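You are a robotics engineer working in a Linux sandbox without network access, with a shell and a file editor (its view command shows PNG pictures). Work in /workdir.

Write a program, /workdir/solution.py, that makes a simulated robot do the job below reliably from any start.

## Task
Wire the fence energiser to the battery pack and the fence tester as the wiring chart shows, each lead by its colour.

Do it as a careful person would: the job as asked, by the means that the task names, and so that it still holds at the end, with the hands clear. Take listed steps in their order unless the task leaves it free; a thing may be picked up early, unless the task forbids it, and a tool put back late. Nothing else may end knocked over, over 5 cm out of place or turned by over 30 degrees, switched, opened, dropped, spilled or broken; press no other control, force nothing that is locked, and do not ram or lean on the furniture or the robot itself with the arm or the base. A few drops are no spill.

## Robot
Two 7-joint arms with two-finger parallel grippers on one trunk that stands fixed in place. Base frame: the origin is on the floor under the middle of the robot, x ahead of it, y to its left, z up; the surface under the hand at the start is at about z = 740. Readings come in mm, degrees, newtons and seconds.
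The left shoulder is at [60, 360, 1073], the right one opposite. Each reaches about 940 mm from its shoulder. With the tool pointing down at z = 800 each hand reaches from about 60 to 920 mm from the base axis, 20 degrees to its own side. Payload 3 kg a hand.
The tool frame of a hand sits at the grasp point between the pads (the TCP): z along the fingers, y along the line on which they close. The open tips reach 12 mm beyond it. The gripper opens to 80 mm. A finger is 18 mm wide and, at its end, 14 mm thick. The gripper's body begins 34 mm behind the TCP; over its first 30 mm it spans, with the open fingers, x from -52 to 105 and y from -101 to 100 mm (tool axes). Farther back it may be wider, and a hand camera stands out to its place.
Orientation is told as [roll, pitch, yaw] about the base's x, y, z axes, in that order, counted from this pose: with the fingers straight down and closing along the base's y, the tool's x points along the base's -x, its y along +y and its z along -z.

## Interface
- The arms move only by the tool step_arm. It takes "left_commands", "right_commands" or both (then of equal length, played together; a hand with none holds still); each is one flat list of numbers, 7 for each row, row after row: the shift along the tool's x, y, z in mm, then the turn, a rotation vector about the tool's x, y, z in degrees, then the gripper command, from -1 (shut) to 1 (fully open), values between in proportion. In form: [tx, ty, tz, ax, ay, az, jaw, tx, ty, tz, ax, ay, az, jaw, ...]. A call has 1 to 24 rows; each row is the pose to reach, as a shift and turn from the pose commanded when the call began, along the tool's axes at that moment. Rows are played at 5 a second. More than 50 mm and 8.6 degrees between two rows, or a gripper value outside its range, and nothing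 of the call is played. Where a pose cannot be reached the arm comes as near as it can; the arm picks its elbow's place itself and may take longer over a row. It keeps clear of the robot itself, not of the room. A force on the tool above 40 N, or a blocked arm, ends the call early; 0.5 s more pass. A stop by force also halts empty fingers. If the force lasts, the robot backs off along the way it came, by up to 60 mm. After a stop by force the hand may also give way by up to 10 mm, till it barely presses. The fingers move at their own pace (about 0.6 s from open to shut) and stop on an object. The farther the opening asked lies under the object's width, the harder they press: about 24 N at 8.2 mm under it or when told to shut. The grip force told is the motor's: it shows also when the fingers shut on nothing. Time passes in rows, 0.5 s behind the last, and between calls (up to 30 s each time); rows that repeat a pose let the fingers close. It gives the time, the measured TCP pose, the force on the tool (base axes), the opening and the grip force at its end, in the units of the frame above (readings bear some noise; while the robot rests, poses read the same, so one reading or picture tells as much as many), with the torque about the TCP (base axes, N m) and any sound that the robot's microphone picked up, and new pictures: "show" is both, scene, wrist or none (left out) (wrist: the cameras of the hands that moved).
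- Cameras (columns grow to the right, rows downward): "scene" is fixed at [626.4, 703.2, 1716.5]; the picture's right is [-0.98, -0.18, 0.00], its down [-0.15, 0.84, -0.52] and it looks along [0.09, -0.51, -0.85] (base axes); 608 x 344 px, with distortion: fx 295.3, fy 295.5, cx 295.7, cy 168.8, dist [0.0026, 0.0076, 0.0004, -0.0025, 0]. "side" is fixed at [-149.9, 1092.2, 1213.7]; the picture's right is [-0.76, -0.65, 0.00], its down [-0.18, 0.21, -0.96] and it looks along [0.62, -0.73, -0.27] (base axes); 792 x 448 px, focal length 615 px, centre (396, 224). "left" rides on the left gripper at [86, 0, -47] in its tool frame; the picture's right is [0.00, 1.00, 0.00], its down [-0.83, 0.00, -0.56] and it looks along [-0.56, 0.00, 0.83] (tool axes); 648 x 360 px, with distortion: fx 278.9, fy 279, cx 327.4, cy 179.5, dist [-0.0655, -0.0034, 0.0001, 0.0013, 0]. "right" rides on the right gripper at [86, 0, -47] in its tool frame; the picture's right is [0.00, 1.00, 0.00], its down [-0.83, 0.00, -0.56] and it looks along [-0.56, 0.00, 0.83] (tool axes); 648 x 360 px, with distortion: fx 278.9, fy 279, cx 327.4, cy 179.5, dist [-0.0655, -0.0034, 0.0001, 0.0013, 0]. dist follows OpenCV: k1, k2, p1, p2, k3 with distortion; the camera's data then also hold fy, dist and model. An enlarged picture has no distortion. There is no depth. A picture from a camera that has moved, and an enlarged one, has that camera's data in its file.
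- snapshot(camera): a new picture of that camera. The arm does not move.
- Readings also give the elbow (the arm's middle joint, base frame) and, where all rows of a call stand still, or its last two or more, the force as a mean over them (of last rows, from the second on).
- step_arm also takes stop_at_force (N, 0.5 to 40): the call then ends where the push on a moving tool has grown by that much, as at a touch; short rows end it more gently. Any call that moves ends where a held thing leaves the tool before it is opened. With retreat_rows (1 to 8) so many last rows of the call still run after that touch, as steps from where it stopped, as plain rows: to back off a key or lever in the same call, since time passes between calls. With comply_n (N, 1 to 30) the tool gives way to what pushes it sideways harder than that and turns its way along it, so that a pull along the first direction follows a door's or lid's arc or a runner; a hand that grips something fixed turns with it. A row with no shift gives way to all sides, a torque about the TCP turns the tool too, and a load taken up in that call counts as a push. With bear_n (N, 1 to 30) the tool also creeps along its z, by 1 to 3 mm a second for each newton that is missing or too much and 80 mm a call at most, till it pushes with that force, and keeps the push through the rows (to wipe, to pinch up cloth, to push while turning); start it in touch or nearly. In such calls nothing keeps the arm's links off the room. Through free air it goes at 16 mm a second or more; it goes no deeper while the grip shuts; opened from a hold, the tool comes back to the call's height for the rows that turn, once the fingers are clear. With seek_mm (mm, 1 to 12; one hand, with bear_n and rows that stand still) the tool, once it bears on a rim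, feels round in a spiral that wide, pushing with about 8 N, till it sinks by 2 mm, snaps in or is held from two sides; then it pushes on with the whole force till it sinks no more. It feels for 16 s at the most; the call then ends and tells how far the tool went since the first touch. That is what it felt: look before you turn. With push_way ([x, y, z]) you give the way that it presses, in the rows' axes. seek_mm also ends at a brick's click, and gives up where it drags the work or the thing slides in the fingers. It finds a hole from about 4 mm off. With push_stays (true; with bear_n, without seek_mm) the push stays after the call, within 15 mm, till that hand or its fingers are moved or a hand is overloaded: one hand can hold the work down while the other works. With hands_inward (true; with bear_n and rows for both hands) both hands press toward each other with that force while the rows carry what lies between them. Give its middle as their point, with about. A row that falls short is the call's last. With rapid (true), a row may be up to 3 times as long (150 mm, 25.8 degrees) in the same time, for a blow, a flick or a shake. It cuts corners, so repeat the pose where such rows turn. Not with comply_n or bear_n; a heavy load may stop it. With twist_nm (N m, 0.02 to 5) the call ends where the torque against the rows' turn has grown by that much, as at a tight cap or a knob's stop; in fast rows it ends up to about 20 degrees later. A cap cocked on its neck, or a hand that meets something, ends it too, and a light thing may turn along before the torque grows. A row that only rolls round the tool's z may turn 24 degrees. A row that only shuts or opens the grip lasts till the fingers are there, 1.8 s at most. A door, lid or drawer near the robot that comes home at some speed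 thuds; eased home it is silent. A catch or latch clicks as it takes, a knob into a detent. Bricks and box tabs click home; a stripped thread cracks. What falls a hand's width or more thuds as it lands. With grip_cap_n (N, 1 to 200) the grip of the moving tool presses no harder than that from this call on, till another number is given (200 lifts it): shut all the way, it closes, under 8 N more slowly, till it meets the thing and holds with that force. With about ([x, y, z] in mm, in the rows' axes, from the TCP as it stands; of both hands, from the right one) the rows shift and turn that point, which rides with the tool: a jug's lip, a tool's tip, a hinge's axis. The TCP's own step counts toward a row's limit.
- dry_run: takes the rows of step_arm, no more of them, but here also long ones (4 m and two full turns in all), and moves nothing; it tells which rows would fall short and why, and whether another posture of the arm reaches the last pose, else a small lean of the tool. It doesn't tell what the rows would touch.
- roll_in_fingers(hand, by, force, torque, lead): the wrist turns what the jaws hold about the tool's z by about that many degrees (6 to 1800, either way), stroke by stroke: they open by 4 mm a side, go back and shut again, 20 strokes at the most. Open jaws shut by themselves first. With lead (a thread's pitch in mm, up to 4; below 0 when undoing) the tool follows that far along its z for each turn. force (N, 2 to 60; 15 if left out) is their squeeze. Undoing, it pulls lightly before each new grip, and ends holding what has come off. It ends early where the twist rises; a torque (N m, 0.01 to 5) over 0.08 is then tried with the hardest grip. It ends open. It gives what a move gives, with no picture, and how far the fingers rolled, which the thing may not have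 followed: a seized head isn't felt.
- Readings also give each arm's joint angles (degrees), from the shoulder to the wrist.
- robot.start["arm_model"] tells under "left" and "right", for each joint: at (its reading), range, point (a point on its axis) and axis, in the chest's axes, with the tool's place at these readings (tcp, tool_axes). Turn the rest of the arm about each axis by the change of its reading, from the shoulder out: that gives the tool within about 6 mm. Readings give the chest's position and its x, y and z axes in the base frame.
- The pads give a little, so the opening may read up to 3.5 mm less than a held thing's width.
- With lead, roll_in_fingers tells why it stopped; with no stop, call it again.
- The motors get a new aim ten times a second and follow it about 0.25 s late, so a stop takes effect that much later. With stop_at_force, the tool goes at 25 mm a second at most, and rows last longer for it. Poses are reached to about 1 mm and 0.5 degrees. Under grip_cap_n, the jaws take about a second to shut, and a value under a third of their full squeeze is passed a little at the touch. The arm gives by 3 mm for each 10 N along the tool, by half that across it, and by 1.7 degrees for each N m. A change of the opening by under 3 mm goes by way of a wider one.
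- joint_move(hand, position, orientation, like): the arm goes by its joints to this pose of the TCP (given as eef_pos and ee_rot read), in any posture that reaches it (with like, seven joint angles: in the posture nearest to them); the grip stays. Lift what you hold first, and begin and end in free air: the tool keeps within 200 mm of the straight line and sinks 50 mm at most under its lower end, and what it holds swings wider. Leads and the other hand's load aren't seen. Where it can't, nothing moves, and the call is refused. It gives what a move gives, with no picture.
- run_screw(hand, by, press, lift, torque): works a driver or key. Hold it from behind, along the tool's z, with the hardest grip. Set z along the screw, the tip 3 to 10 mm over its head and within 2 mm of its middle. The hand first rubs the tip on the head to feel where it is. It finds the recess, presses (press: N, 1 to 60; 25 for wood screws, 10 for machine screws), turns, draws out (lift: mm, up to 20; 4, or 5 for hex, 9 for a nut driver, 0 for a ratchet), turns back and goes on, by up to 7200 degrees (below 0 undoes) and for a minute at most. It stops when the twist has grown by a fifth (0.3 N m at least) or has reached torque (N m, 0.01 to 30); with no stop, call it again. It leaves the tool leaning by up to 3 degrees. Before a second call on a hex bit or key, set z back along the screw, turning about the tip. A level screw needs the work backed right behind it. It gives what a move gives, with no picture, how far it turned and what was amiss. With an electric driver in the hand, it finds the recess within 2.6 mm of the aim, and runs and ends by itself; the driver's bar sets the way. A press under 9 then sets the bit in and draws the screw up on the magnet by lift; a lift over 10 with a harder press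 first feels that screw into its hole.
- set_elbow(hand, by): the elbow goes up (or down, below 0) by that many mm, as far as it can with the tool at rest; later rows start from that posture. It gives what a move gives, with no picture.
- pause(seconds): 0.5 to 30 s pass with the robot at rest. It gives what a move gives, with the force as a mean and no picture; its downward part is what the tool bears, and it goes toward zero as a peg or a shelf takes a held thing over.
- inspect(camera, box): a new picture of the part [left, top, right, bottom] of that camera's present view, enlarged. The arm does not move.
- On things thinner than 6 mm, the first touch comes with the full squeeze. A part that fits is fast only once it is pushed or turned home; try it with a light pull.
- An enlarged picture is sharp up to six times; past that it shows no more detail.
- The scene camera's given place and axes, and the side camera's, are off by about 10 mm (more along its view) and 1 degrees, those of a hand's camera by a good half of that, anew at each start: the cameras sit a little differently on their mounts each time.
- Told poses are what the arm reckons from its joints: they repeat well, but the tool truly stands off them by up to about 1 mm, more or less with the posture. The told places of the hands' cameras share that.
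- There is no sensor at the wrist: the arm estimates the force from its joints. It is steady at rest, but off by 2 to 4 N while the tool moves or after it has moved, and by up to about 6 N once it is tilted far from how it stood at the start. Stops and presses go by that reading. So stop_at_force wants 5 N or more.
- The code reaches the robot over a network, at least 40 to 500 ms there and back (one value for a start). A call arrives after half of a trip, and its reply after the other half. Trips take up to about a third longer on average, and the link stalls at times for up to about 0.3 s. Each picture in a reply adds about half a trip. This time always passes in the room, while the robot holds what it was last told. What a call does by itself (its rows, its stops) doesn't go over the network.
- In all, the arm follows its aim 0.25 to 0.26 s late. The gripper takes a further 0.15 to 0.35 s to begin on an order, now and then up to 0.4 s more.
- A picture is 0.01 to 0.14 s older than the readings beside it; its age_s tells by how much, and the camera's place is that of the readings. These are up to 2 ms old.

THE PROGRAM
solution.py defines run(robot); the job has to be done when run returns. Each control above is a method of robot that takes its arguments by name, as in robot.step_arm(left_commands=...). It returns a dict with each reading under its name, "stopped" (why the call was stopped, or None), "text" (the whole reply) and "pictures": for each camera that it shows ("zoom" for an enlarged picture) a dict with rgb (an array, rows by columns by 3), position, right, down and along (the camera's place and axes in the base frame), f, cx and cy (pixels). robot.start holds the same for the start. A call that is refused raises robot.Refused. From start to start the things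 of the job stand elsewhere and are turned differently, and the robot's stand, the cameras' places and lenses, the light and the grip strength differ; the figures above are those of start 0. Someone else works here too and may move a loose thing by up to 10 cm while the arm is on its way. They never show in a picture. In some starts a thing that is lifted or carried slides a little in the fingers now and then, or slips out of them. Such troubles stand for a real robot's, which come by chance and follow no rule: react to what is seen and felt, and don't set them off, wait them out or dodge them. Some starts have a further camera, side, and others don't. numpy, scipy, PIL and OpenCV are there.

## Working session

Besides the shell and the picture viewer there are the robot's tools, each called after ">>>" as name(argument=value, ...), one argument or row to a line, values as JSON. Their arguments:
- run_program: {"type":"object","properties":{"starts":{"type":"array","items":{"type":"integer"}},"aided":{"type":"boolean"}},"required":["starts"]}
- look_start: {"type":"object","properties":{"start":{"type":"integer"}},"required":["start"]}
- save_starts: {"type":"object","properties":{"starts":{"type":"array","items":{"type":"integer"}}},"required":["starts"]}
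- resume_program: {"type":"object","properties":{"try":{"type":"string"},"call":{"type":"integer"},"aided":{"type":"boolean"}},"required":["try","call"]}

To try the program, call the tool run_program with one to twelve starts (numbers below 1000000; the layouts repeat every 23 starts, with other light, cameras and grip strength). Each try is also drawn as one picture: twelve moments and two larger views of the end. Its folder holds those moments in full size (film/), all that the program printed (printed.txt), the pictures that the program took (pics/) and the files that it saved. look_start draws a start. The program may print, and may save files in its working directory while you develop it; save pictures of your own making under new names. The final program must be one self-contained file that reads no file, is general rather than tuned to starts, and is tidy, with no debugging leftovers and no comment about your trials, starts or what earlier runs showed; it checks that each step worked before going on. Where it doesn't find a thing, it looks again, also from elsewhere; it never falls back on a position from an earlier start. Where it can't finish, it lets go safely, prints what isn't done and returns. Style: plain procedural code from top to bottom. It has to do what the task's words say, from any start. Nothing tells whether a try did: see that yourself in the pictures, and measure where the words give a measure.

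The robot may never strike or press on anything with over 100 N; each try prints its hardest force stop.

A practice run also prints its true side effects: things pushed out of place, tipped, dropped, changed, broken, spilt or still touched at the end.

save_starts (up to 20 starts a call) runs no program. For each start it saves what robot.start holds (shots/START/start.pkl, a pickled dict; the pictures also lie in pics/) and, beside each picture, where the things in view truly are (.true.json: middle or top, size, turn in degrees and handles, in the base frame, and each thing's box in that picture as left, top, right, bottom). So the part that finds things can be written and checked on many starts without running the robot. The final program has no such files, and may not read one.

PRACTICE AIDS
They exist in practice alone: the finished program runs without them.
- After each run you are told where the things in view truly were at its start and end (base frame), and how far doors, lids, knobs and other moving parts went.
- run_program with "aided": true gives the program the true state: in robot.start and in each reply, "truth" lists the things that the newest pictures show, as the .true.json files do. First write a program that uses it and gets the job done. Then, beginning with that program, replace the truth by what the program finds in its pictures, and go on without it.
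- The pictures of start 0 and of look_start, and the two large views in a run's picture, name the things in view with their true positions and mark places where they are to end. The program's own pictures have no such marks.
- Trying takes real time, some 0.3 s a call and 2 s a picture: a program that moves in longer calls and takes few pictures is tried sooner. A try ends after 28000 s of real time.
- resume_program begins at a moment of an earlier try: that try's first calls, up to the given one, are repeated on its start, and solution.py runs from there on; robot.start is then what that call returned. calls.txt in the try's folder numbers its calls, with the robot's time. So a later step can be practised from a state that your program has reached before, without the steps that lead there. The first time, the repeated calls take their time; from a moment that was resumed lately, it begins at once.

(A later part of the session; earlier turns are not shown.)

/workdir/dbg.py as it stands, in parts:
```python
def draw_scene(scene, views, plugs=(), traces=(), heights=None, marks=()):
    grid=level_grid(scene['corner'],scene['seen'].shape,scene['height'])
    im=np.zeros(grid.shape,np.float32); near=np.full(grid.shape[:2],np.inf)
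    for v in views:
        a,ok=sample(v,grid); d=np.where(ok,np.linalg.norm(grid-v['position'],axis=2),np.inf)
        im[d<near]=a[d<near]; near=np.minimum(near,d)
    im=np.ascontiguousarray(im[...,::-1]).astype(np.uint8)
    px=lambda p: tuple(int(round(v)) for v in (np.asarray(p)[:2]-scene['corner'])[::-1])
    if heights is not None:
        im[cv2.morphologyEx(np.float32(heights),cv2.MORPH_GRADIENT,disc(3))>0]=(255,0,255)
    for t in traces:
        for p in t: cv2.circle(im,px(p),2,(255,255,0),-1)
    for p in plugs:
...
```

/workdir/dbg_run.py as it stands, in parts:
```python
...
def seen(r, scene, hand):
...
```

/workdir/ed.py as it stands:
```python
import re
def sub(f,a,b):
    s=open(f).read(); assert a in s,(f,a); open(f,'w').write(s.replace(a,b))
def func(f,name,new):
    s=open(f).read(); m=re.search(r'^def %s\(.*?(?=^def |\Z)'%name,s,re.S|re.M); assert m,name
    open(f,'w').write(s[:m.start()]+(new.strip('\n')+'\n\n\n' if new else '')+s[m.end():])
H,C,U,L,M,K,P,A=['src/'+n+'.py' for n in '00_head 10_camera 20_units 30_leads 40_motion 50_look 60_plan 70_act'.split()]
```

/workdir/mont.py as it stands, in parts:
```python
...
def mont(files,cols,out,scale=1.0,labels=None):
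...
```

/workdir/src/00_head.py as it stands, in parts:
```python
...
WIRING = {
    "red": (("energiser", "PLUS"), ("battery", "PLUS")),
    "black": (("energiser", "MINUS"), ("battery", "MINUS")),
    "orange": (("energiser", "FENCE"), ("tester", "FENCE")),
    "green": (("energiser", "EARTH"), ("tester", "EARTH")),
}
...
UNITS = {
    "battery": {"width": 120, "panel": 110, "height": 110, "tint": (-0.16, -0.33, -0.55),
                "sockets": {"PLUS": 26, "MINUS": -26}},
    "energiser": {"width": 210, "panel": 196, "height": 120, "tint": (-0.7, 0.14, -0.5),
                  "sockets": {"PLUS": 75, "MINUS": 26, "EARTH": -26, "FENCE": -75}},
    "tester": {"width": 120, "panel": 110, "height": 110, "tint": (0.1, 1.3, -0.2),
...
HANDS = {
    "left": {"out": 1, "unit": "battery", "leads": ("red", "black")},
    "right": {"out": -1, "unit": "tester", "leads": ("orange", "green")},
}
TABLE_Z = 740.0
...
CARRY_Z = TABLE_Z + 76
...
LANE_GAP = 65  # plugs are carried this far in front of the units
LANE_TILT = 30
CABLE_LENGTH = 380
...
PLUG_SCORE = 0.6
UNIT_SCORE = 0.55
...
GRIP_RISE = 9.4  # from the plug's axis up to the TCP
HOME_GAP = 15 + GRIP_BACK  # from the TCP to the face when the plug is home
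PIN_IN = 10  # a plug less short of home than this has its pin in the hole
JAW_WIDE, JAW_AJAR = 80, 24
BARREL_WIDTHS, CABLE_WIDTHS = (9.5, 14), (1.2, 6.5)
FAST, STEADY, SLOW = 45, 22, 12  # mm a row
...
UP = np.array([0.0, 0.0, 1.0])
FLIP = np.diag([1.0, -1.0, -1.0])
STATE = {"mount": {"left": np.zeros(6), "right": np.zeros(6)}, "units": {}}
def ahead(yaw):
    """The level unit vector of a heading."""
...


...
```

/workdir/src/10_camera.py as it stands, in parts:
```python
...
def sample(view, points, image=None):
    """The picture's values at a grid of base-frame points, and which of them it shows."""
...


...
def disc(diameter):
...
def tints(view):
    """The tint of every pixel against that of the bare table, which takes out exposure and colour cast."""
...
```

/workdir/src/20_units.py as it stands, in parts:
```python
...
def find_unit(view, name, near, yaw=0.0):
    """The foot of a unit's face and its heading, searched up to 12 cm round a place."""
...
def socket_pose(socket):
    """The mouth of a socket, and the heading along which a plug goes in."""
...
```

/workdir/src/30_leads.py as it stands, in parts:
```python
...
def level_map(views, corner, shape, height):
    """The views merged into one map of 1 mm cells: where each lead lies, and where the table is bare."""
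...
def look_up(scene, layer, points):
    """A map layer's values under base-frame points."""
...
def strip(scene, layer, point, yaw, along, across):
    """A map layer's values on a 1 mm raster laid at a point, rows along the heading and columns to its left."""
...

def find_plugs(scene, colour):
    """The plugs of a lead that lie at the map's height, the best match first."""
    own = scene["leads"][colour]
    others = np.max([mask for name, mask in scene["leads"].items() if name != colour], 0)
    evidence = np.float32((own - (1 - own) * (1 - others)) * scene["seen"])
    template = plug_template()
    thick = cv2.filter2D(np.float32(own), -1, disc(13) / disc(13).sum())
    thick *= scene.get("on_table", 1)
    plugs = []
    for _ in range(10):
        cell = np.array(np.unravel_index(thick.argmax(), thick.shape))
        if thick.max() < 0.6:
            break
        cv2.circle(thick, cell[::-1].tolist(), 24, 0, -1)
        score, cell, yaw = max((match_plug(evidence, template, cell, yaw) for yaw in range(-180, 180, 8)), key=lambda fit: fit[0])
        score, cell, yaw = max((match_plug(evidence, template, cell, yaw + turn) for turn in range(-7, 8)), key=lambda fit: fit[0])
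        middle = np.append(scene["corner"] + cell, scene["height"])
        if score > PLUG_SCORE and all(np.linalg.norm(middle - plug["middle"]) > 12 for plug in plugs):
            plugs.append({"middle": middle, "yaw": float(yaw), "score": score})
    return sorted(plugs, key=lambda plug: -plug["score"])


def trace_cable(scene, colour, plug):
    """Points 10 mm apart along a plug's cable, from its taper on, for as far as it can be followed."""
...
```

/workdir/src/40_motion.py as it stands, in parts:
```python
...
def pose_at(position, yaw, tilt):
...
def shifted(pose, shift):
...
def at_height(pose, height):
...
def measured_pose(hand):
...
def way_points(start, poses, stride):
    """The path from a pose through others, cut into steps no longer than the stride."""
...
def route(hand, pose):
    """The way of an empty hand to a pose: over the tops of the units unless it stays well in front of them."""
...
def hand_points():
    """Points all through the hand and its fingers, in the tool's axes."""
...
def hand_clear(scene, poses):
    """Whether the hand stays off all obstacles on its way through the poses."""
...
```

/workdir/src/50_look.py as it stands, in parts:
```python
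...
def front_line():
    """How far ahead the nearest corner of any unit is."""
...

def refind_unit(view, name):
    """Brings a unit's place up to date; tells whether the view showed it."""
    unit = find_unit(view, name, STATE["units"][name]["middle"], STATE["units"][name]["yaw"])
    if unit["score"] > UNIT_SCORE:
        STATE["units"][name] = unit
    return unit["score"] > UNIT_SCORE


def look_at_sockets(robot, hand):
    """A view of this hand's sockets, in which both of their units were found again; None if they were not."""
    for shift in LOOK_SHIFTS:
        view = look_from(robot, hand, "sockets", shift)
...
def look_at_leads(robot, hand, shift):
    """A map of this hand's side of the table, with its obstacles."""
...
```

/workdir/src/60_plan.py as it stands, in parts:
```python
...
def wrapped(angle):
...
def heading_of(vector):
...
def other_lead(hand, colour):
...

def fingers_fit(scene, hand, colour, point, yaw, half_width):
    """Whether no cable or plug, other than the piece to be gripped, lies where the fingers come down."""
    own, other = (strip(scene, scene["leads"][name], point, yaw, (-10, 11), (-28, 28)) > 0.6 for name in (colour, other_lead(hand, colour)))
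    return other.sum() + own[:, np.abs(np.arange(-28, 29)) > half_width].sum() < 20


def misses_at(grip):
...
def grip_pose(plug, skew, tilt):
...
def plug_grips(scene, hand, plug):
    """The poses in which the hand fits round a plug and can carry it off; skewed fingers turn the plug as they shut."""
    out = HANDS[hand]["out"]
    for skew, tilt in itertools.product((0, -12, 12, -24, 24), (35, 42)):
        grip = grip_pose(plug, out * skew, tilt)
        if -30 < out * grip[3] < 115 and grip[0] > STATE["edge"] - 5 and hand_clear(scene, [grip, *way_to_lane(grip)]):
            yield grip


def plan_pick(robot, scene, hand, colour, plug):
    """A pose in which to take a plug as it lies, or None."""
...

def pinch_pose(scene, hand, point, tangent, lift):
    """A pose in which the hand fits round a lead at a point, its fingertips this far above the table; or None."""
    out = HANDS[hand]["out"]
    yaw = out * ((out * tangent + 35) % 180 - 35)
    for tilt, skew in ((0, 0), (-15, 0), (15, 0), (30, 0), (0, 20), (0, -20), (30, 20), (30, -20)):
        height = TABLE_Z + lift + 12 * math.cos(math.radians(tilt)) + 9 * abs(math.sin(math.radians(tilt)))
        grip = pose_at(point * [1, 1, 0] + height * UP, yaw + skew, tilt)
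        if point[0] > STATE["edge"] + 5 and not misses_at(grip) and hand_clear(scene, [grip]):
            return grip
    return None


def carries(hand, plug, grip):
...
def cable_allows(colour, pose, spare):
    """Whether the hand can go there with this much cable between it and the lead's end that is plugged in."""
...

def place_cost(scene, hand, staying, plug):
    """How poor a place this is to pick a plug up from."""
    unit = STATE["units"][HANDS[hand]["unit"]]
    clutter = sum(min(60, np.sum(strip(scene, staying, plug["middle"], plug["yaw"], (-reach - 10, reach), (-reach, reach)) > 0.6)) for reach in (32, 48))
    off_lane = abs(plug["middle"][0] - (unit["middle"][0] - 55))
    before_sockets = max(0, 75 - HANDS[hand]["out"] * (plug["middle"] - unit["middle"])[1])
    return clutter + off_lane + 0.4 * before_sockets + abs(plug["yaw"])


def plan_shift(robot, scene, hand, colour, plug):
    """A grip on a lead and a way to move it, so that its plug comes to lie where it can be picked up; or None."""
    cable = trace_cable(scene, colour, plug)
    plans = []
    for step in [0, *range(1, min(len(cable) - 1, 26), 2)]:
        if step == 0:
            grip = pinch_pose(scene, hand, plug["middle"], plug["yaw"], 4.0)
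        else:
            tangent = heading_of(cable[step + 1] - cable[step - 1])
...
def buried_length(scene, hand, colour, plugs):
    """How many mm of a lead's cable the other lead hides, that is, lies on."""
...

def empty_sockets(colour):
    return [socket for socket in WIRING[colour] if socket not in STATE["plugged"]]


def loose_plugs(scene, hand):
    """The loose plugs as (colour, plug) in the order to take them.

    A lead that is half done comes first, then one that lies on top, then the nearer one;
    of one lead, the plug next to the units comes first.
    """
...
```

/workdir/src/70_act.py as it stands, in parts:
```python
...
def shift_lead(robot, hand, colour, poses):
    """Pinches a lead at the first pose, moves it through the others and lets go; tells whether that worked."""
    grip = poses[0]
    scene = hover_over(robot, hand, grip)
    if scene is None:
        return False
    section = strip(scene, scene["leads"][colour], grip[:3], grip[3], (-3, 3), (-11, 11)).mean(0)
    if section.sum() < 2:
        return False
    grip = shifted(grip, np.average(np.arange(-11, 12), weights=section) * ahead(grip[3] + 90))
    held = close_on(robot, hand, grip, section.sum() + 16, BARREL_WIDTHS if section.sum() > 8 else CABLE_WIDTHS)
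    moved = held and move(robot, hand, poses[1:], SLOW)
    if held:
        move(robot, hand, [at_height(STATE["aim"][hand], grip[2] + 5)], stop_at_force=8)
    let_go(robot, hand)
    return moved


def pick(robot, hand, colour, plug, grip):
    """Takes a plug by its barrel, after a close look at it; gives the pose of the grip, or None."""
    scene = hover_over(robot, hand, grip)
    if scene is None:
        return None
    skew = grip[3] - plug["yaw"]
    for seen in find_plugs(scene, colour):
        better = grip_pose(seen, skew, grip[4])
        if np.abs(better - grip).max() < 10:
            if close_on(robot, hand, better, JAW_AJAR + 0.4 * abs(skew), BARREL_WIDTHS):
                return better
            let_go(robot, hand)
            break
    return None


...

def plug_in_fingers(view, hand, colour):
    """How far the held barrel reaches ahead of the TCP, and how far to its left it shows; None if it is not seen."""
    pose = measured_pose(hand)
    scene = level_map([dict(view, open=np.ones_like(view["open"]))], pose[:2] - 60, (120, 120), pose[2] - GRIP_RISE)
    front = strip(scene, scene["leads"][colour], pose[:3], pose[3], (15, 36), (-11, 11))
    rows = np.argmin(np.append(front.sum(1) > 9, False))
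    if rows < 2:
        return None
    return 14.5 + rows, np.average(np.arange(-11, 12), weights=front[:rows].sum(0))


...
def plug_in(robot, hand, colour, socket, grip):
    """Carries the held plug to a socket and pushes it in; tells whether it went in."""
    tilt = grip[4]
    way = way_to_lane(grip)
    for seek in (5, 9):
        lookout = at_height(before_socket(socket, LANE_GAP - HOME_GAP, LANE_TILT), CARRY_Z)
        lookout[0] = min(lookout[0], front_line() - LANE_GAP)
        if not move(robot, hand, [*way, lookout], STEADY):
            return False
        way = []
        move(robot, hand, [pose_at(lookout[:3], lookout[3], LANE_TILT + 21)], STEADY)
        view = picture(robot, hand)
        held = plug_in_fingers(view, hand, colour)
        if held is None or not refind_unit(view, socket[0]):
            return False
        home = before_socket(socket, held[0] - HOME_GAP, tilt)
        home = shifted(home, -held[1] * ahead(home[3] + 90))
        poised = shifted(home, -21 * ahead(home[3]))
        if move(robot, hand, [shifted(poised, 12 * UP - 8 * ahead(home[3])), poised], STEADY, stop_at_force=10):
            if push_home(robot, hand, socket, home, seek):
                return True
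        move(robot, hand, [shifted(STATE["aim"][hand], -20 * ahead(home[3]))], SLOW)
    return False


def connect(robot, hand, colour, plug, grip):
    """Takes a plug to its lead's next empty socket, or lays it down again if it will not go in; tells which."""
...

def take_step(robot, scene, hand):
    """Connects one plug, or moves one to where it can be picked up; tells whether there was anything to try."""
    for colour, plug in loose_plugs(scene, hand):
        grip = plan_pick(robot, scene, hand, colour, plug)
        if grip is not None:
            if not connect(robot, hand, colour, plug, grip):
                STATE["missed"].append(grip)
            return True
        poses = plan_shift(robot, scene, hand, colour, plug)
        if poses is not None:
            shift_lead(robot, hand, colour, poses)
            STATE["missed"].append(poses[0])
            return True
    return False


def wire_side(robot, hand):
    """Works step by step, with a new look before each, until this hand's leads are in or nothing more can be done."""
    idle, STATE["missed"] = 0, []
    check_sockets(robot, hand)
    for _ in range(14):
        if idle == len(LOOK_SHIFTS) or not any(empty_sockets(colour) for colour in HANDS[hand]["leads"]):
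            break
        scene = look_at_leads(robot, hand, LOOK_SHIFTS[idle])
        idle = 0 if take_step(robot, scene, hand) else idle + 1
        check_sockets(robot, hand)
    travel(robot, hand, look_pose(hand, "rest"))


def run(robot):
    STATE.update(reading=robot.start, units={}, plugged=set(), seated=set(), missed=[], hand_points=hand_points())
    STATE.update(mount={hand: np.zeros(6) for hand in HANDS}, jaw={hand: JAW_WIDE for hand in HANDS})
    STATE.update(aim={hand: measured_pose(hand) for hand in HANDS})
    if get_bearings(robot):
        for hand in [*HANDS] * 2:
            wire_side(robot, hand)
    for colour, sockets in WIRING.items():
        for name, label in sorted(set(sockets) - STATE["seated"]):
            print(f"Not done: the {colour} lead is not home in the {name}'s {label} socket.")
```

View /workdir/v/a.png

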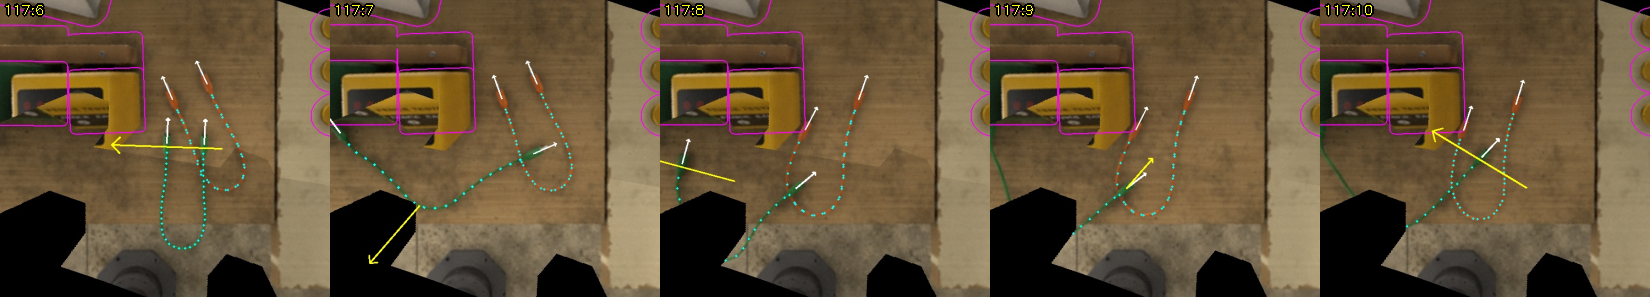

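```bash
cd /workdir && cat > tp.py <<'E'
import sys,io,copy
exec(open('tb.py').read()); exec(open('dbg.py').read())
LOG=io.StringIO()
in_reach=lambda *a: True
_c={}
def load(run,s):
    if (run,s) not in _c: _c.clear(); _c[run,s]=pickle.load(open(f'runs/{run}_start{s}/views.pkl','rb'))
    return _c[run,s]
def scene_of(run,s,k):
    D=[d for d in load(run,s) if 'look_at_leads' in d['by']]
    if 2*k>len(D): return None,None
    a,b=D[2*k-2:2*k]; STATE.update(copy.deepcopy(b['state'])); STATE['hand_points']=hand_points()
    hand=a['view']['hand']; it=iter([a['view'],b['view']])
    global look_from,swing
    look_from=lambda *x: next(it); swing=lambda *x: True
    sc=look_at_leads(None,hand,(0,0)); sc['views']=[a['view'],b['view']]
    return sc,hand
E
cat > t8.py <<'E'
exec(open('tp.py').read())
sc,hand=scene_of('012',131,12)
c,plug=loose_plugs(sc,hand)[0]; cable=trace_cable(sc,c,plug); print(len(cable),STATE['plugged'],front_line())
for step in range(1,20,2):
    t=heading_of(cable[step+1]-cable[step-1]); g=pinch_pose(sc,hand,cable[step],t,0.7)
    print(step,cable[step],fingers_fit(sc,hand,c,cable[step],t,7),g)
    if g is not None:
        L=list((carries if step<=5 else drags)(hand,plug,g))
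        print('    ',len(L),sum(cable_allows(c,p[-1],380-10*step) for m,p in L),sum(hand_clear(sc,p) for m,p in L),sum(hand_clear(sc,[grip_pose(m,0,42)]) for m,p in L))
E
python t8.py
```

```text
30 {('energiser', 'PLUS'), ('tester', 'FENCE'), ('energiser', 'MINUS'), ('battery', 'PLUS'), ('battery', 'MINUS'), ('energiser', 'EARTH'), ('energiser', 'FENCE')} 745.6106021929218
1 [ 748.94 -171.03  745.5 ] True None
3 [ 732.69 -159.38  745.5 ] True None
5 [ 714.83 -150.38  745.5 ] True None
7 [ 697.77 -139.94  745.5 ] True None
9 [ 681.13 -128.87  745.5 ] True None
11 [ 665.52 -116.37  745.5 ] True [ 665.52 -116.37  755.59  -38.08   30.      0.  ]
     135 53 113 72
13 [ 649.69 -104.14  745.5 ] True [ 649.69 -104.14  754.62  -41.74   15.      0.  ]
     128 48 102 61
15 [636.08 -89.49 745.5 ] True [636.08 -89.49 752.7  -49.72   0.     0.  ]
     124 46 93 48
17 [623.86 -73.67 745.5 ] True [623.86 -73.67 752.7  -55.88   0.     0.  ]
     118 43 88 35
19 [613.79 -56.4  745.5 ] False [613.79 -56.4  752.7  -64.07   0.     0.  ]
     113 38 84 27
```

```bash
cd /workdir && for s in 011_start22 012_start122 012_start128 012_start127; do grep -m1 -B6 "PLUGGED ('tester" runs/$s/log.txt | cut -c1-120; done; grep -A7 "576.3 TUG" runs/012_start123/log.txt | cut -c1-150; grep -B2 "MAP 2 " runs/012_start129/log.txt | cut -c1-100; grep -B5 TUGFAIL runs/012_start130/log.txt | cut -c1-130 | head -14; grep -h "press True" runs/01[12]*/log.txt | awk '{printf "%s ",$4}'
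```

```text
 394.8   unit tester [722.3 -85.2] -2.6 0.89
      #188 r [675.8, -109.4, 789.3] [-0.3, 35.1, 177.5] F [-1.1, -0.2, -1.3] w 11.9 q [-17, 51, 41, 108, -108, 34, -76] 
      #189 r [696.4, -110.2, 788.7] [-0.3, 34.9, 177.4] F [-8.9, -3.2, -1.7] w 11.9 q [-16, 53, 41, 104, -106, 34, -80] 
 400.8   press False 0.2
      #190 r [722.9, -111.2, 788.0] [0.1, 33.9, 177.8] F [-6.5, 0.1, -3.2] w 11.9 q [-15, 56, 40, 98, -101, 33, -86]  HE
 403.0   press True -26.3
 403.0 PLUGGED ('tester', 'EARTH')
 568.2   unit tester [727.2 -81.2] -4.5 0.91
      #249 r [679.8, -104.7, 789.7] [-0.1, 35.1, 175.4] F [-0.4, 0.7, 0.4] w 11.9 q [-15, 50, 40, 106, -106, 35, -75]   
      #250 r [700.8, -106.6, 789.1] [0.0, 34.8, 175.3] F [-10.7, -3.5, 0.7] w 11.9 q [-14, 53, 39, 102, -104, 35, -79]  
 574.6   press False -0.2
      #251 r [722.8, -109.5, 789.0] [0.1, 34.7, 175.7] F [-13.0, -4.1, -1.7] w 11.9 q [-14, 55, 39, 98, -101, 34, -83]  
 576.9   press True -22.3
 576.9 PLUGGED ('tester', 'EARTH')
 476.1   unit tester [725.2 -83.5] 0.0 0.89
      #212 r [680.6, -110.7, 789.1] [0.1, 42.1, -179.7] F [2.2, 1.4, 2.5] w 12.2 q [-17, 51, 41, 108, -122, 35, -67]   
      #213 r [698.7, -110.7, 789.5] [0.2, 41.9, -179.9] F [-12.4, -0.1, 5.2] w 12.2 q [-16, 52, 40, 104, -119, 34, -70] 
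 482.3   press False 3.0
      #214 r [722.3, -109.0, 789.0] [0.1, 41.2, -179.9] F [-13.4, 1.2, 2.6] w 12.2 q [-15, 55, 39, 99, -116, 33, -75]  H
 484.6   press True -20.6
 484.6 PLUGGED ('tester', 'EARTH')
 417.4   unit tester [727.2 -81. ] -4.5 0.9
      #193 r [680.0, -102.9, 789.1] [0.3, 35.0, 175.8] F [-1.5, 0.7, -2.4] w 12.2 q [-15, 51, 40, 106, -106, 36, -76]   
      #194 r [697.9, -104.0, 789.2] [0.3, 34.7, 175.7] F [-11.0, -0.8, -0.4] w 12.2 q [-14, 53, 40, 103, -104, 35, -79] 
 423.7   press False 2.9
      #195 r [721.2, -105.5, 788.6] [0.0, 34.8, 175.7] F [-10.0, -2.1, -1.9] w 12.2 q [-14, 55, 39, 98, -102, 35, -83]  
 425.9   press True -20.5
 425.9 PLUGGED ('tester', 'EARTH')
 576.3 TUG orange [ 703.5 -239.1  757.9  -52.   -15. ] -> [ 690.  -259.9  777.9    0.   -15. ]
      #243 r [703.7, -239.3, 890.2] [0.0, -14.8, 127.9] F [-1.2, 0.9, -2.4] w 35.6 q [-39, 54, 59, 93, -35, 64, -99]   
      #244 r [703.1, -239.1, 802.7] [0.0, -14.7, 127.9] F [-0.5, 0.0, 0.4] w 35.6 q [-35, 62, 54, 92, -41, 58, -98]   
      #246 r [701.4, -240.5, 757.3] [0.0, -14.7, 127.9] F [-2.5, 0.9, -0.6] w 22.8 q [-34, 65, 50, 91, -42, 55, -99]   
      #247 r [701.4, -240.3, 757.5] [-0.1, -15.1, 128.0] F [0.0, -0.7, -1.3] w 11.5 q [-34, 65, 50, 91, -42, 55, -99]   
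      #248 r [701.4, -240.3, 757.5] [-0.1, -15.1, 128.0] F [-0.2, -0.3, -1.0] w 23.5 q [-34, 65, 50, 91, -42, 55, -99]   
      #249 r [700.9, -240.7, 802.7] [-0.1, -15.1, 128.0] F [-0.2, -0.9, -1.2] w 23.5 q [-36, 62, 54, 93, -41, 58, -98]   
 596.0   TUGFAIL
      #40 l [784.9, 521.3, 954.8] [0.0, 32.1, -160.1] F [0.8, 0.8, -0.5] w 80.0 q [-39, 34, 27, 101,
  96.0   buried red 7.0
  96.0 MAP 2 left black [781.1 569.7] -13 0.75 | black [799.7 637.4] -12 0.78 | red [654.1 510.4] -6
      #583 r [652.0, -129.9, 797.6] [0.1, 0.0, -179.8] F [-2.3, -0.1, -3.0] w 35.7 q [-27, 57, 54, 102, -59, 53, -125]   
      #585 r [651.5, -131.3, 752.3] [0.1, 0.0, -179.8] F [-2.2, -1.1, -1.9] w 23.6 q [-24, 62, 51, 100, -63, 50, -124]   
      #586 r [651.5, -131.3, 752.4] [0.1, 0.0, -179.8] F [-1.3, -1.8, -1.5] w 3.0 q [-24, 62, 51, 100, -63, 50, -124]   
      #587 r [651.5, -131.3, 752.4] [0.1, 0.0, -179.8] F [-1.6, -1.7, -1.6] w 23.9 q [-24, 62, 51, 100, -63, 50, -124]   
      #588 r [651.3, -131.7, 797.6] [0.1, 0.0, -179.8] F [-1.0, -1.4, -2.6] w 23.9 q [-27, 57, 54, 103, -59, 53, -125]   
1425.0   TUGFAIL
--
      #615 r [670.3, -205.5, 800.4] [0.1, 0.3, 60.1] F [-1.3, -0.5, -1.8] w 35.7 q [-25, 48, 42, 105, -45, 45, -18]   
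      #617 r [670.3, -206.0, 755.5] [-0.2, -0.1, 60.1] F [-1.2, -0.5, -1.1] w 20.9 q [-23, 53, 39, 103, -50, 42, -16]   
      #618 r [670.4, -206.1, 755.5] [-0.2, -0.1, 60.1] F [-0.7, -0.3, -0.5] w 11.8 q [-23, 53, 39, 103, -50, 42, -16]   
      #619 r [670.3, -206.0, 755.5] [-0.2, -0.1, 60.1] F [-0.3, -0.2, -0.3] w 23.6 q [-23, 53, 39, 103, -50, 42, -16]   
      #620 r [670.2, -205.0, 801.5] [-0.2, -0.1, 60.1] F [-2.2, 0.9, -1.3] w 23.6 q [-26, 48, 43, 105, -46, 44, -17]   
1498.2   TUGFAIL
--
-2.6 -3.8 -1.0 -3.7 -2.1 -4.0 -4.9 -3.1 -2.1 -1.9 -0.7 -1.8 -3.6 -3.4 -1.9 -1.6 -3.0 -5.6 -0.4 -7.9 -1.1 -26.3 -0.6 -3.1 -4.5 -3.0 -1.6 -1.4 -3.0 -3.4 -2.8 -2.5 -2.4 -6.5 -1.4 -11.0 -1.5 -1.0 -2.5 -0.6 -2.5 -3.6 -1.3 -4.0 -0.2 -7.5 -1.2 -2.4 -3.3 -6.8 0.7 -1.0 -0.4 -14.2 -1.0 -2.9 -3.1 -3.6 0.3 -3.4 -2.5 -2.9 -2.2 -2.0 -2.4 -6.1 0.5 -5.1 -2.5 -22.3 0.3 0.7 -12.0 -5.3 -2.0 -6.6 -6.9 -1.5 -1.7 -2.6 -0.5 -1.0 -2.2 -2.4 -2.2 -2.0 -1.1 -2.1 -2.7 -1.2 -2.9 -2.0 -2.2 -2.0 1.7 0.6 0.0 -2.8 0.7 0.2 -2.1 -2.7 -3.1 -3.2 -1.5 -20.5 -4.6 -2.2 -2.7 -2.7 -2.9 -3.3 -6.0 -20.6 -1.6 -6.5 -5.4 -1.6 -9.6 -3.0 -0.3 -1.4 -11.5 -10.2 -3.0 -3.1 -1.9 -3.1 0.3 -1.2 -1.6 -2.6 1.6 -1.6 -0.1 -3.8 -2.3 
```

```bash
cd /workdir && python - <<'E'
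from ed import *
sub(H,"BARREL_WIDTHS, CABLE_WIDTHS = (9.5, 14), (1.2, 6.5)","BARREL_WIDTHS, LEAD_WIDTHS = (9.5, 14), (1.2, 14)\nPROBES = [(0, 0), (0, -1.8), (0, 1.8), (1.8, 0), (-1.8, 0), (0, -3.6), (0, 3.6), (0, -5.4), (0, 5.4)]  # (left, up) of the aim")
sub(H,"PIN_IN = 10 ","PIN_IN = 10.5 ")
func(P,'fingers_fit','''
def fingers_fit(scene, hand, colour, point, yaw, half_width, thickness=1):
    """Whether nothing of this thickness, other than the piece to be gripped, lies where the fingers come down."""
    own, other = (strip(scene, scene["leads"][name], point, yaw, (-10, 11), (-28, 28)) for name in (colour, other_lead(hand, colour)))
    own[:, 28 - half_width:29 + half_width] = 0
    return cv2.morphologyEx(np.uint8(np.maximum(own, other) > 0.6), cv2.MORPH_OPEN, disc(thickness)).sum() < 20
''')
sub(P,"(0, -12, 12, -24, 24), (35, 42)","(0, -12, 12, -24, 24, -34), (35, 43)")
func(P,'pinch_pose','''
def pinch_pose(scene, hand, point, tangent, lift):
    """A pose in which the hand fits round a lead at a point, its fingertips this far above the table; or None."""
    out = HANDS[hand]["out"]
    yaw = out * ((out * tangent + 35) % 180 - 35)
    for skew, tilt in itertools.product((0, 15, -15, 30, -30), (0, -15, 15, 30, 43)):
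        height = TABLE_Z + lift + 12 * math.cos(math.radians(tilt)) + 9 * abs(math.sin(math.radians(tilt)))
        grip = pose_at(point * [1, 1, 0] + height * UP, yaw + skew, tilt)
        if point[0] > STATE["edge"] + 5 and not misses_at(grip) and hand_clear(scene, [grip]):
            return grip
    return None
''')
func(P,'carries','')
func(P,'drags','''
def drags(grip, points, axle):
    """Ways to move a pinched piece of lead, each with where its points then lie and how far it has turned.

    The piece is stiff, so it follows the hand as a trailer does, with its axle at the given point.
    """
    lifted = shifted(grip, 16 * UP)
    first_bar = (axle - grip[:3]) * [1, 1, 0]
    for x, left in itertools.product(STATE["edge"] + np.arange(-70, 200, 18), range(-180, 181, 20)):
        back = min(max(x, front_line() - 115) - grip[0], 0)
        poses = [grip, lifted, shifted(lifted, [back, 0, 0]), shifted(lifted, [x - grip[0], left, 0])]
        rear, pushed = axle, 0
        for pose in way_points(lifted, poses[2:], 20):
            bar = (rear - pose[:3]) * [1, 1, 0]
            slack = np.linalg.norm(first_bar) - np.linalg.norm(bar)
            rear, pushed = rear + bar * slack / np.linalg.norm(bar), pushed + max(slack, 0)
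        turn = wrapped(heading_of(bar) - heading_of(first_bar))
        if pushed < 50:
            yield poses, poses[-1][:3] + (points - grip[:3]) @ [ahead(turn), ahead(turn + 90), UP], turn
''')
func(P,'cable_allows','''
def cable_allows(colour, poses, spare):
    """Whether the hand can go that way with this much cable between it and the lead's end that is plugged in."""
    for mouth in filled_mouths(colour):
        before, after = (np.linalg.norm(pose[:3] - mouth) for pose in (poses[0], poses[-1]))
        if poses[-1][0] < STATE["edge"] - 10 or after > max(0.85 * spare, before):
            return False
    return True
''')
func(P,'place_cost','''
def place_cost(scene, hand, staying, plug):
    """How poor a place this is to pick a plug up from."""
    out, unit = HANDS[hand]["out"], STATE["units"][HANDS[hand]["unit"]]
    around = strip(scene, staying, plug["middle"], plug["yaw"], (-50, 40), (-45, 45)) > 0.6
    clutter = min(40, around.sum()) + min(80, around[25:-25, 13:-13].sum())
    off_lane = abs(plug["middle"][0] - (unit["middle"][0] - 55))
    before_sockets = max(0, 75 - out * (plug["middle"] - unit["middle"])[1])
    return clutter + off_lane + 0.3 * before_sockets + max(-out * plug["yaw"], 0.4 * out * plug["yaw"])
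''')
func(P,'plan_shift','''
def pinches(scene, hand, colour, plug, cable):
    """The grips on a plug and along its cable, each with the number of its point on the cable."""
    for step in [0, *range(1, min(len(cable) - 1, 26), 2)]:
        if step == 0:
            point, tangent, lift = plug["middle"], plug["yaw"], 4.0
            fits = fingers_fit(scene, hand, colour, point, tangent, 9, 7)
        else:
            point, tangent, lift = cable[step], heading_of(cable[step + 1] - cable[step - 1]), 0.7
            fits = fingers_fit(scene, hand, colour, point, tangent, 7)
        grip = pinch_pose(scene, hand, point, tangent, lift) if fits else None
        if grip is not None:
            yield step, grip


def shifts(scene, hand, colour, plug):
    """The ways to move a plug by pinching its lead, as (cost, poses, the plug as it would lie)."""
    cable = trace_cable(scene, colour, plug)
    line = np.vstack([plug["middle"] + np.outer([25, 12, 0, -13], ahead(plug["yaw"])), cable])
    other = scene["leads"][other_lead(hand, colour)]
    near_other = cv2.dilate(other, disc(25)) > 0.6
    best_step = 8 if filled_mouths(colour) else CABLE_LENGTH // 20
    for step, grip in pinches(scene, hand, colour, plug, cable):
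        moving = line if step > 12 and not filled_mouths(colour) else line[:max(step + 8, 18)]
        own = cv2.polylines(scene["leads"][colour].copy(), [np.int32(moving[:, 1::-1] - scene["corner"][::-1])], False, 0, 20)
        near_own, staying = cv2.dilate(own, disc(25)) > 0.6, np.maximum(own, other)
        awkward = 40 + 3 * step if step <= 3 else 5 * abs(step - best_step)
        for poses, points, turn in drags(grip, moving, moving[-1] if step <= 3 else plug["middle"]):
            moved = {"middle": points[2], "yaw": wrapped(plug["yaw"] + turn)}
            distance = np.linalg.norm((points[2] - plug["middle"])[:2])
            if distance > 20 and points[2][0] > STATE["edge"] + 70 and cable_allows(colour, poses, CABLE_LENGTH - 10 * step):
                looped = look_up(scene, near_own, points[:13]).any()
                tangle = 150 * looped + 3 * look_up(scene, near_other, points).sum()
                yield place_cost(scene, hand, staying, moved) + 0.2 * distance + awkward + tangle, poses, moved


def plan_shift(robot, scene, hand, colour, plug):
    """A grip on a lead and a way to move it, so that its plug comes to lie where it can be picked up; or None."""
    refused = set()
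    for _, poses, moved in sorted(shifts(scene, hand, colour, plug), key=lambda shift: shift[0]):
        pick_up = grip_pose(moved, np.clip(-moved["yaw"], -12, 12), 43)
        if tuple(poses[0]) not in refused and hand_clear(scene, [pick_up]) and hand_clear(scene, poses):
            if in_reach(robot, hand, route(hand, poses[0]) + poses[1:]):
                print('predicted', round(_), moved, file=LOG); STATE['predicted'] = moved  # DEBUG
                return poses
            refused.add(tuple(poses[0]))
    return None
''')
func(P,'empty_sockets','')
sub(P,"def fingers_fit(",'''def empty_sockets(colour):
    return [socket for socket in WIRING[colour] if socket not in STATE["plugged"]]


def filled_mouths(colour):
    return [socket_pose(socket)[0] for socket in WIRING[colour] if socket in STATE["plugged"]]


def fingers_fit(''')
func(P,'loose_plugs','''
def outwardness(scene, hand, colour, plug):
    """Low for a lead's inner plug: the one next to the units, or the one that would be but for a loop in the cable."""
    headings = [heading_of(link) for link in np.diff(trace_cable(scene, colour, plug)[:26], axis=0)]
    return HANDS[hand]["out"] * (plug["middle"][1] + 0.5 * wrapped(np.diff(headings)).sum())


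def loose_plugs(scene, hand, least_score):
    """The loose plugs as (colour, plug) in the order to take them.

    A lead that is half done comes first, then the one last handled, then one that lies on top, then the nearer one.
    """
    leads = []
    for colour in HANDS[hand]["leads"]:
        mouths = filled_mouths(colour)
        plugs = [plug for plug in find_plugs(scene, colour, least_score)
                 if all(np.linalg.norm(plug["middle"] - mouth) > 55 for mouth in mouths)]
        plugs = sorted(plugs[:len(empty_sockets(colour))], key=lambda plug: outwardness(scene, hand, colour, plug))
        if plugs:
            middle = np.vstack([trace_cable(scene, colour, plug) for plug in plugs]).mean(0)
            buried = buried_length(scene, hand, colour, plugs) // 4
            leads.append(((not mouths, colour != STATE["last_lead"], buried, middle @ [0.5, HANDS[hand]["out"], 0]), colour, plugs))
    return [(colour, plug) for _, colour, plugs in sorted(leads, key=lambda lead: lead[0]) for plug in plugs]
''')
sub(L,"def find_plugs(scene, colour):","def find_plugs(scene, colour, least_score):")
sub(L,"score > PLUG_SCORE","score > least_score")
sub(A,"find_plugs(scene, colour):","find_plugs(scene, colour, PLUG_SCORE - 0.1):")
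func(A,'take_step','''
def take_step(robot, scene, hand, idle):
    """Connects one plug, or moves one to where it can be picked up; tells whether there was anything to try.

    After looks that led to nothing, it accepts poorer matches of a plug and no longer keeps to a half-done lead.
    """
    half_done = [colour for colour in HANDS[hand]["leads"] if len(empty_sockets(colour)) == 1]
    for colour, plug in loose_plugs(scene, hand, PLUG_SCORE - 0.05 * idle):
        if half_done and colour not in half_done and idle < 2:
            break
        grip = plan_pick(robot, scene, hand, colour, plug)
        poses = plan_shift(robot, scene, hand, colour, plug) if grip is None else [grip]
        if poses is None:
            continue
        STATE["last_lead"] = colour
        if grip is None:
            shift_lead(robot, hand, colour, poses)
        if grip is None or not connect(robot, hand, colour, plug, grip):
            STATE["missed"].append(poses[0])
        return True
    return False
''')
sub(A,"take_step(robot, scene, hand) else","take_step(robot, scene, hand, idle) else")
sub(A,"seated=set(), missed=[], ","seated=set(), last_lead=None, ")
sub(A,"section.sum() + 16, BARREL_WIDTHS if section.sum() > 8 else CABLE_WIDTHS)","min(section.sum(), 8) + 20, LEAD_WIDTHS)")
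func(K,'refind_unit','''
def refind_unit(view, name):
    """Brings a unit's place up to date; tells whether the view showed it. A poorer match will do where it last stood."""
    last = STATE["units"][name]
    unit = find_unit(view, name, last["middle"], last["yaw"])
    unmoved = np.linalg.norm(unit["middle"] - last["middle"]) < 6 and abs(unit["yaw"] - last["yaw"]) < 3
    if unit["score"] < (0.7 if unmoved else 1.0) * UNIT_SCORE:
        return False
    STATE["units"][name] = unit
    return True
''')
func(A,'plug_in_fingers','''
def plug_in_fingers(view, hand, colour, tilt):
    """How far the held barrel reaches ahead of the TCP, and how far to the left its pin is; None if it is not seen."""
    pose = measured_pose(hand)
    view = dict(view, open=np.ones_like(view["open"]))
    scene = level_map([view], pose[:2] - 60, (120, 120), pose[2] - GRIP_RISE)
    front = strip(scene, scene["leads"][colour], pose[:3], pose[3], (15, 36), (-11, 11))
    rows = np.argmin(np.append(front.sum(1) > 9, False))
    if rows < 2:
        return None
    return 14.5 + rows, np.average(np.arange(-11, 12), weights=front[:rows].sum(0))
''')
E
cat > t9.py <<'E'
exec(open('tp.py').read())
ims=[];L=[]
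for a in sys.argv[1:]:
    run,s,ks=a.split(':')
    for k in ks.split(','):
        sc,hand=scene_of(run,int(s),int(k)); STATE.setdefault('last_lead',None); STATE['missed']=[]
        t=time.time(); P=loose_plugs(sc,hand,0.6); marks=[]; extra=[]; msg='none'
        for c,p in P:
            g=plan_pick(None,sc,hand,c,p)
            if g is not None: marks=[(g[:3]-100*ahead(g[3]+90),g[:3]+100*ahead(g[3]+90))]; msg=f'pick {c} {g[3]-p["yaw"]:.0f} {g[4]}'; break
            ps=plan_shift(None,sc,hand,c,p)
            if ps is not None: marks=list(zip(ps[1:],ps[2:])); extra=[STATE['predicted']]; msg=f'tug {c} '+LOG.getvalue().split('predicted')[-1][:4]; break
        print(a,k,msg,round(time.time()-t,1))
        ims.append(draw_scene(sc,sc['views'],[p for c,p in P]+extra,[],sc['heights'],marks)[60:,100:700]); L.append(f'{s}:{k} {msg}')
mont(ims,5,'v/a.png',0.55,L)
E
python t9.py 012:123:1,5,9,10,12,13,15,18 012:129:1,2,8,11,12,19 012:131:7,8,12 012:122:3,4,5 012:125:1,3 011:4:1 011:0:1 011:22:1
```

```text
012:123:1,5,9,10,12,13,15,18 1 tug red  31  1.5
012:123:1,5,9,10,12,13,15,18 5 tug black  114 0.6
012:123:1,5,9,10,12,13,15,18 9 tug green  61  0.9
012:123:1,5,9,10,12,13,15,18 10 tug green  121 0.4
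012:123:1,5,9,10,12,13,15,18 12 tug green  89  0.5
012:123:1,5,9,10,12,13,15,18 13 pick green 0 35.0 0.5
012:123:1,5,9,10,12,13,15,18 15 pick orange 34 35.0 0.5
012:123:1,5,9,10,12,13,15,18 18 tug green  73  0.9
012:129:1,2,8,11,12,19 1 tug red  67  1.3
012:129:1,2,8,11,12,19 2 pick black 0 35.0 0.5
012:129:1,2,8,11,12,19 8 tug red  118 0.7
012:129:1,2,8,11,12,19 11 pick red -34 35.0 0.4
012:129:1,2,8,11,12,19 12 pick red -34 43.0 0.5
012:129:1,2,8,11,12,19 19 tug orange  111 1.4
012:131:7,8,12 7 pick orange 34 35.0 0.4
012:131:7,8,12 8 tug green  44  1.4
012:131:7,8,12 12 tug green  36  1.1
012:122:3,4,5 3 tug black  128 0.5
012:122:3,4,5 4 tug black  67  0.5
012:122:3,4,5 5 pick black 0 35.0 0.3
012:125:1,3 1 tug black  60  0.9
012:125:1,3 3 tug black  74  1.2
011:4:1 1 tug black  45  1.7
011:0:1 1 tug red  44  1.0
011:22:1 1 tug red  54  1.1
```

View /workdir/v/a.png

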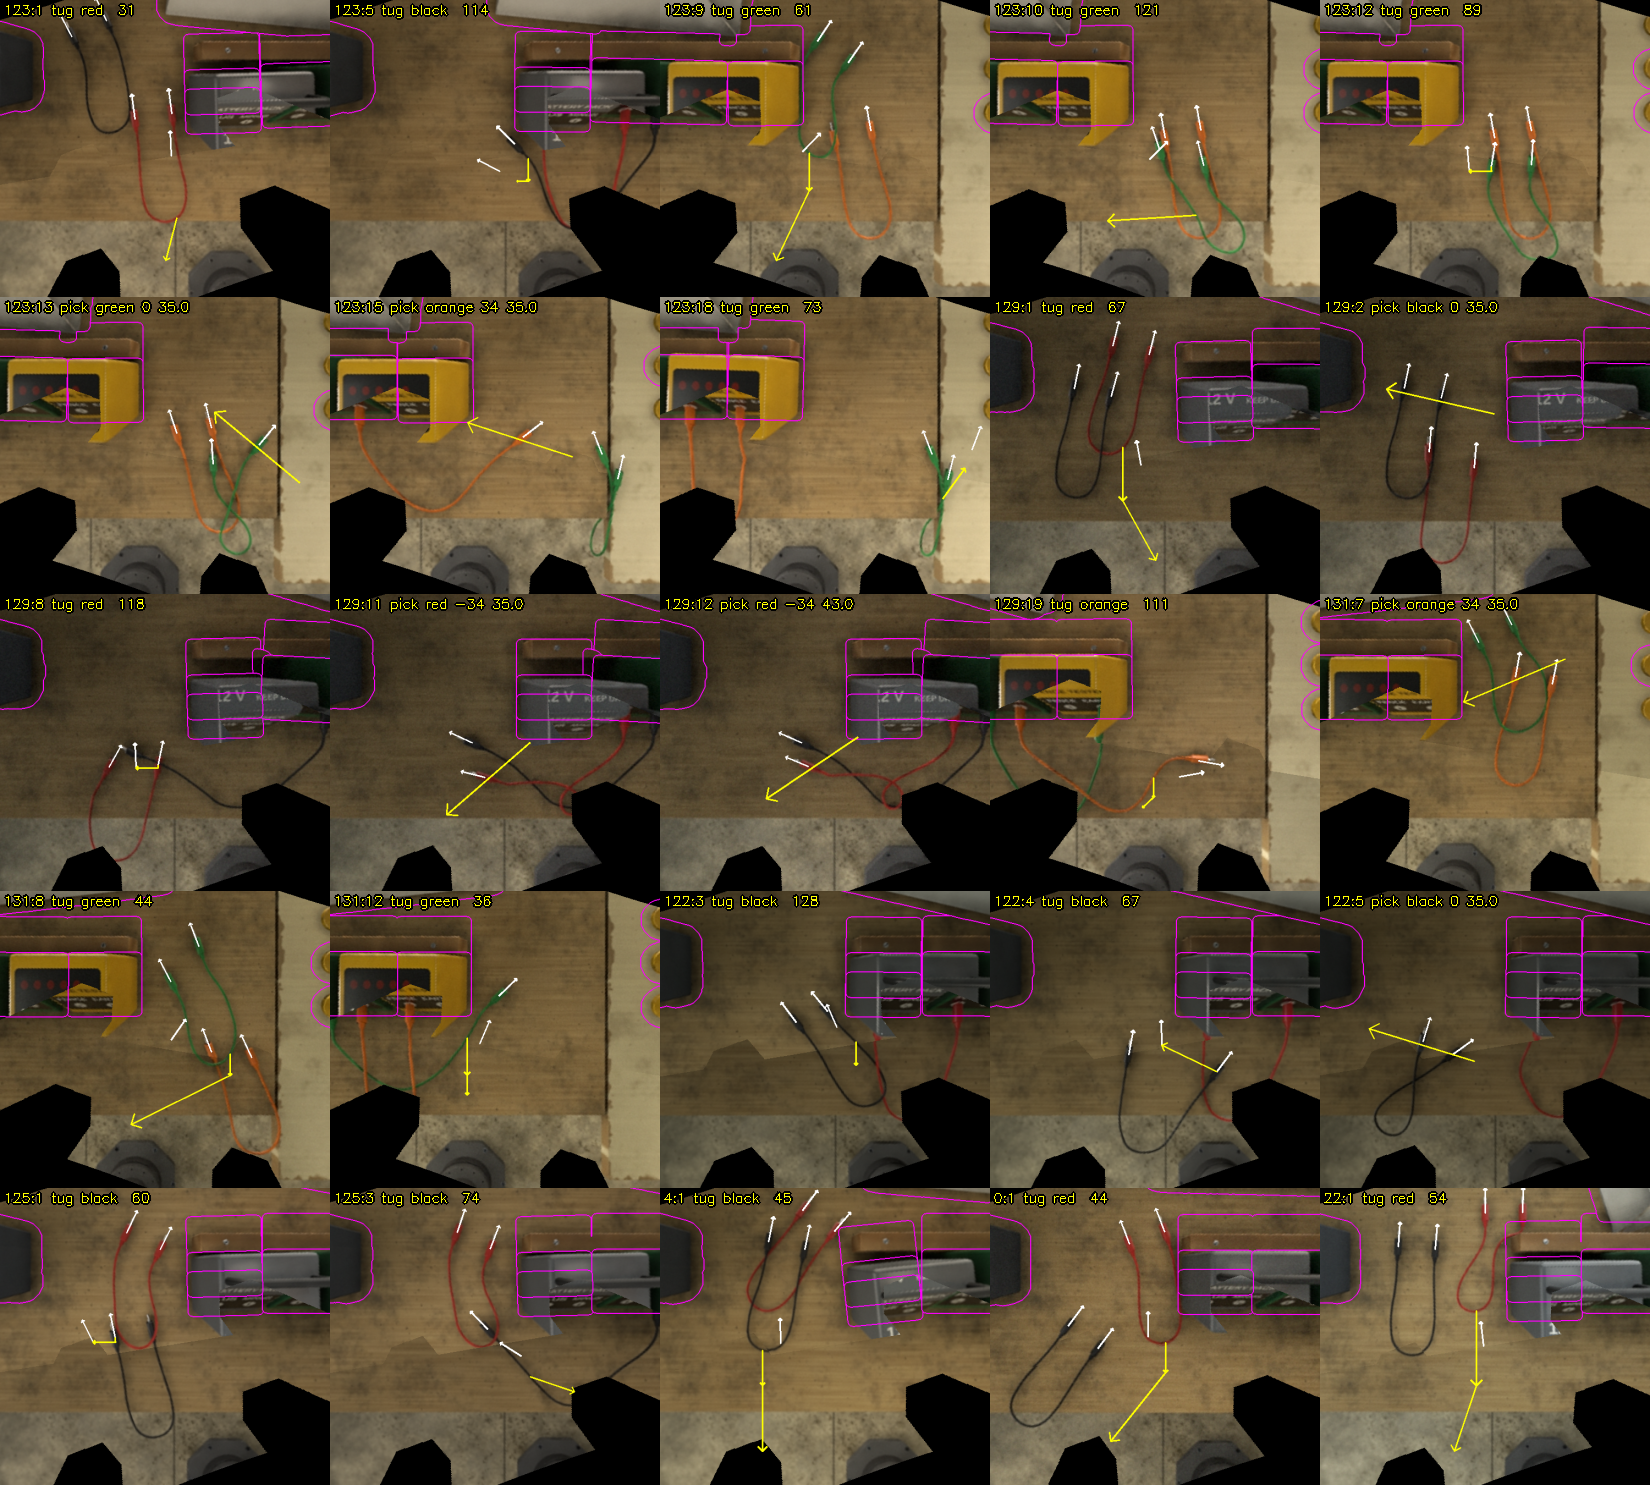

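```bash
cd /workdir && python - <<'E'
from ed import *
func(P,'way_to_lane','''
def way_to_lane(grip):
    """The poses that take a gripped plug up, back to where the hand has room to turn, and round to face the units."""
    lifted = at_height(grip, CARRY_Z)
    room = LANE_GAP + min(0.7 * abs(grip[3]), 50)
    drawn = shifted(lifted, [min(front_line() - room - grip[0], 0), 0, 0])
    return [lifted, drawn, pose_at(drawn[:3], 0, LANE_TILT)]
''')
func(A,'plug_in_fingers','''
def plug_in_fingers(view, hand, colour):
    """How far the held barrel reaches ahead of the TCP, and how far to the left its pin is; None if it is not seen."""
    pose = measured_pose(hand)
    scene = level_map([dict(view, open=np.ones_like(view["open"]))], pose[:2] - 70, (140, 140), pose[2] - 2)
    barrel = strip(scene, scene["leads"][colour], pose[:3], pose[3], (15, 36), (-11, 11))
    rows = int(np.argmin(np.append(barrel.sum(1) > 8, False)))
    if rows < 2:
        return None
    left = np.average(np.arange(-11, 12), weights=barrel[:rows].sum(0))
    along, across = np.mgrid[rows + 20:rows + 27:0.5, -5:5.1:0.25]
    points = pose[:3] + along[..., None] * ahead(pose[3]) + (left + across[..., None]) * ahead(pose[3] + 90)
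    steel = -sample(view, points, tints(view))[0][..., :2].sum(2).mean(0)
    steel = np.maximum(steel - (steel.max() + steel.min()) / 2, 1e-6)
    return 14.5 + rows, left + np.average(across[0], weights=steel)
''')
E
cat > t10.py <<'E'
exec(open('tp.py').read())
def mp(v):
    position,axes=v['tool']; return np.concatenate([position, Rotation.from_matrix(axes @ FLIP).as_euler("ZYX", degrees=True) * [1, -1, 1]])
R=[]
for f in sorted(glob.glob('runs/01[12]_*/views.pkl')):
    D=pickle.load(open(f,'rb'))
    for i,d in enumerate(D):
        if 'plug_in' not in d['by'] or i+1==len(D): continue
        STATE.update(d['state']); v=d['view']; h=v['hand']; measured_pose=lambda hand: mp(v); p=mp(v)
        t=[t for t in d['truth'] if t['name'].endswith('plug') and np.linalg.norm(t['centre']-p[:3])<40]
        if not t: continue
        t=t[0]; c=t['name'].split()[0]; e=np.array(t['centre'])-p[:3]; r=plug_in_fingers(v,h,c)
        if r is None: print(f,d['call'],'None'); continue
        dy=(t['yaw']+90-p[3]+90)%180-90
        so=empty_sockets(c)[0]; STATE.update(D[i+1]['state']); m,yaw=socket_pose(so)
        b=[b for dd in D[:i+1] for b in dd['truth'] if so[0] in b['name']][-1]
        tm=np.array(b['centre'])-50*ahead(b['yaw']+90)+UNITS[so[0]]['sockets'][so[1]]*ahead(b['yaw']+180)
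        R.append([r[0]-(e@ahead(p[3])+13), r[1]-(e@ahead(p[3]+90)+22*math.sin(math.radians(dy))), dy, *(m-tm)[:2], t.get('tilt',0), e[2]])
R=np.array(R); print(len(R),R.mean(0),R.std(0)); n=R[:,4]-R[:,1]; print('net lateral',n.mean(),n.std(),np.sort(n)[[0,1,2,-3,-2,-1]]); print(np.unique(R[:,5],return_counts=True),np.sort(R[:,6])[[0,1,2,3,-4,-3,-2,-1]])
E
python t10.py
```

```text
165 [ -0.75   0.35  -0.67   0.31  -0.21 105.87  -6.13] [1.07 2.99 9.51 0.78 0.79 2.04 0.76]
net lateral -0.5546015377164731 2.9370154807370152 [-21.95 -21.26 -13.13   2.13   6.04  11.66]
(array([ 96.,  97.,  99., 100., 101., 102., 105., 106., 107., 108., 109., 110., 111., 113.]), array([  1,   1,   4,   1,   1,   2,  17, 106,  19,   7,   2,   1,   1,   2])) [-8.5 -8.2 -7.9 -7.8 -4.5 -4.4 -4.4 -4. ]
```

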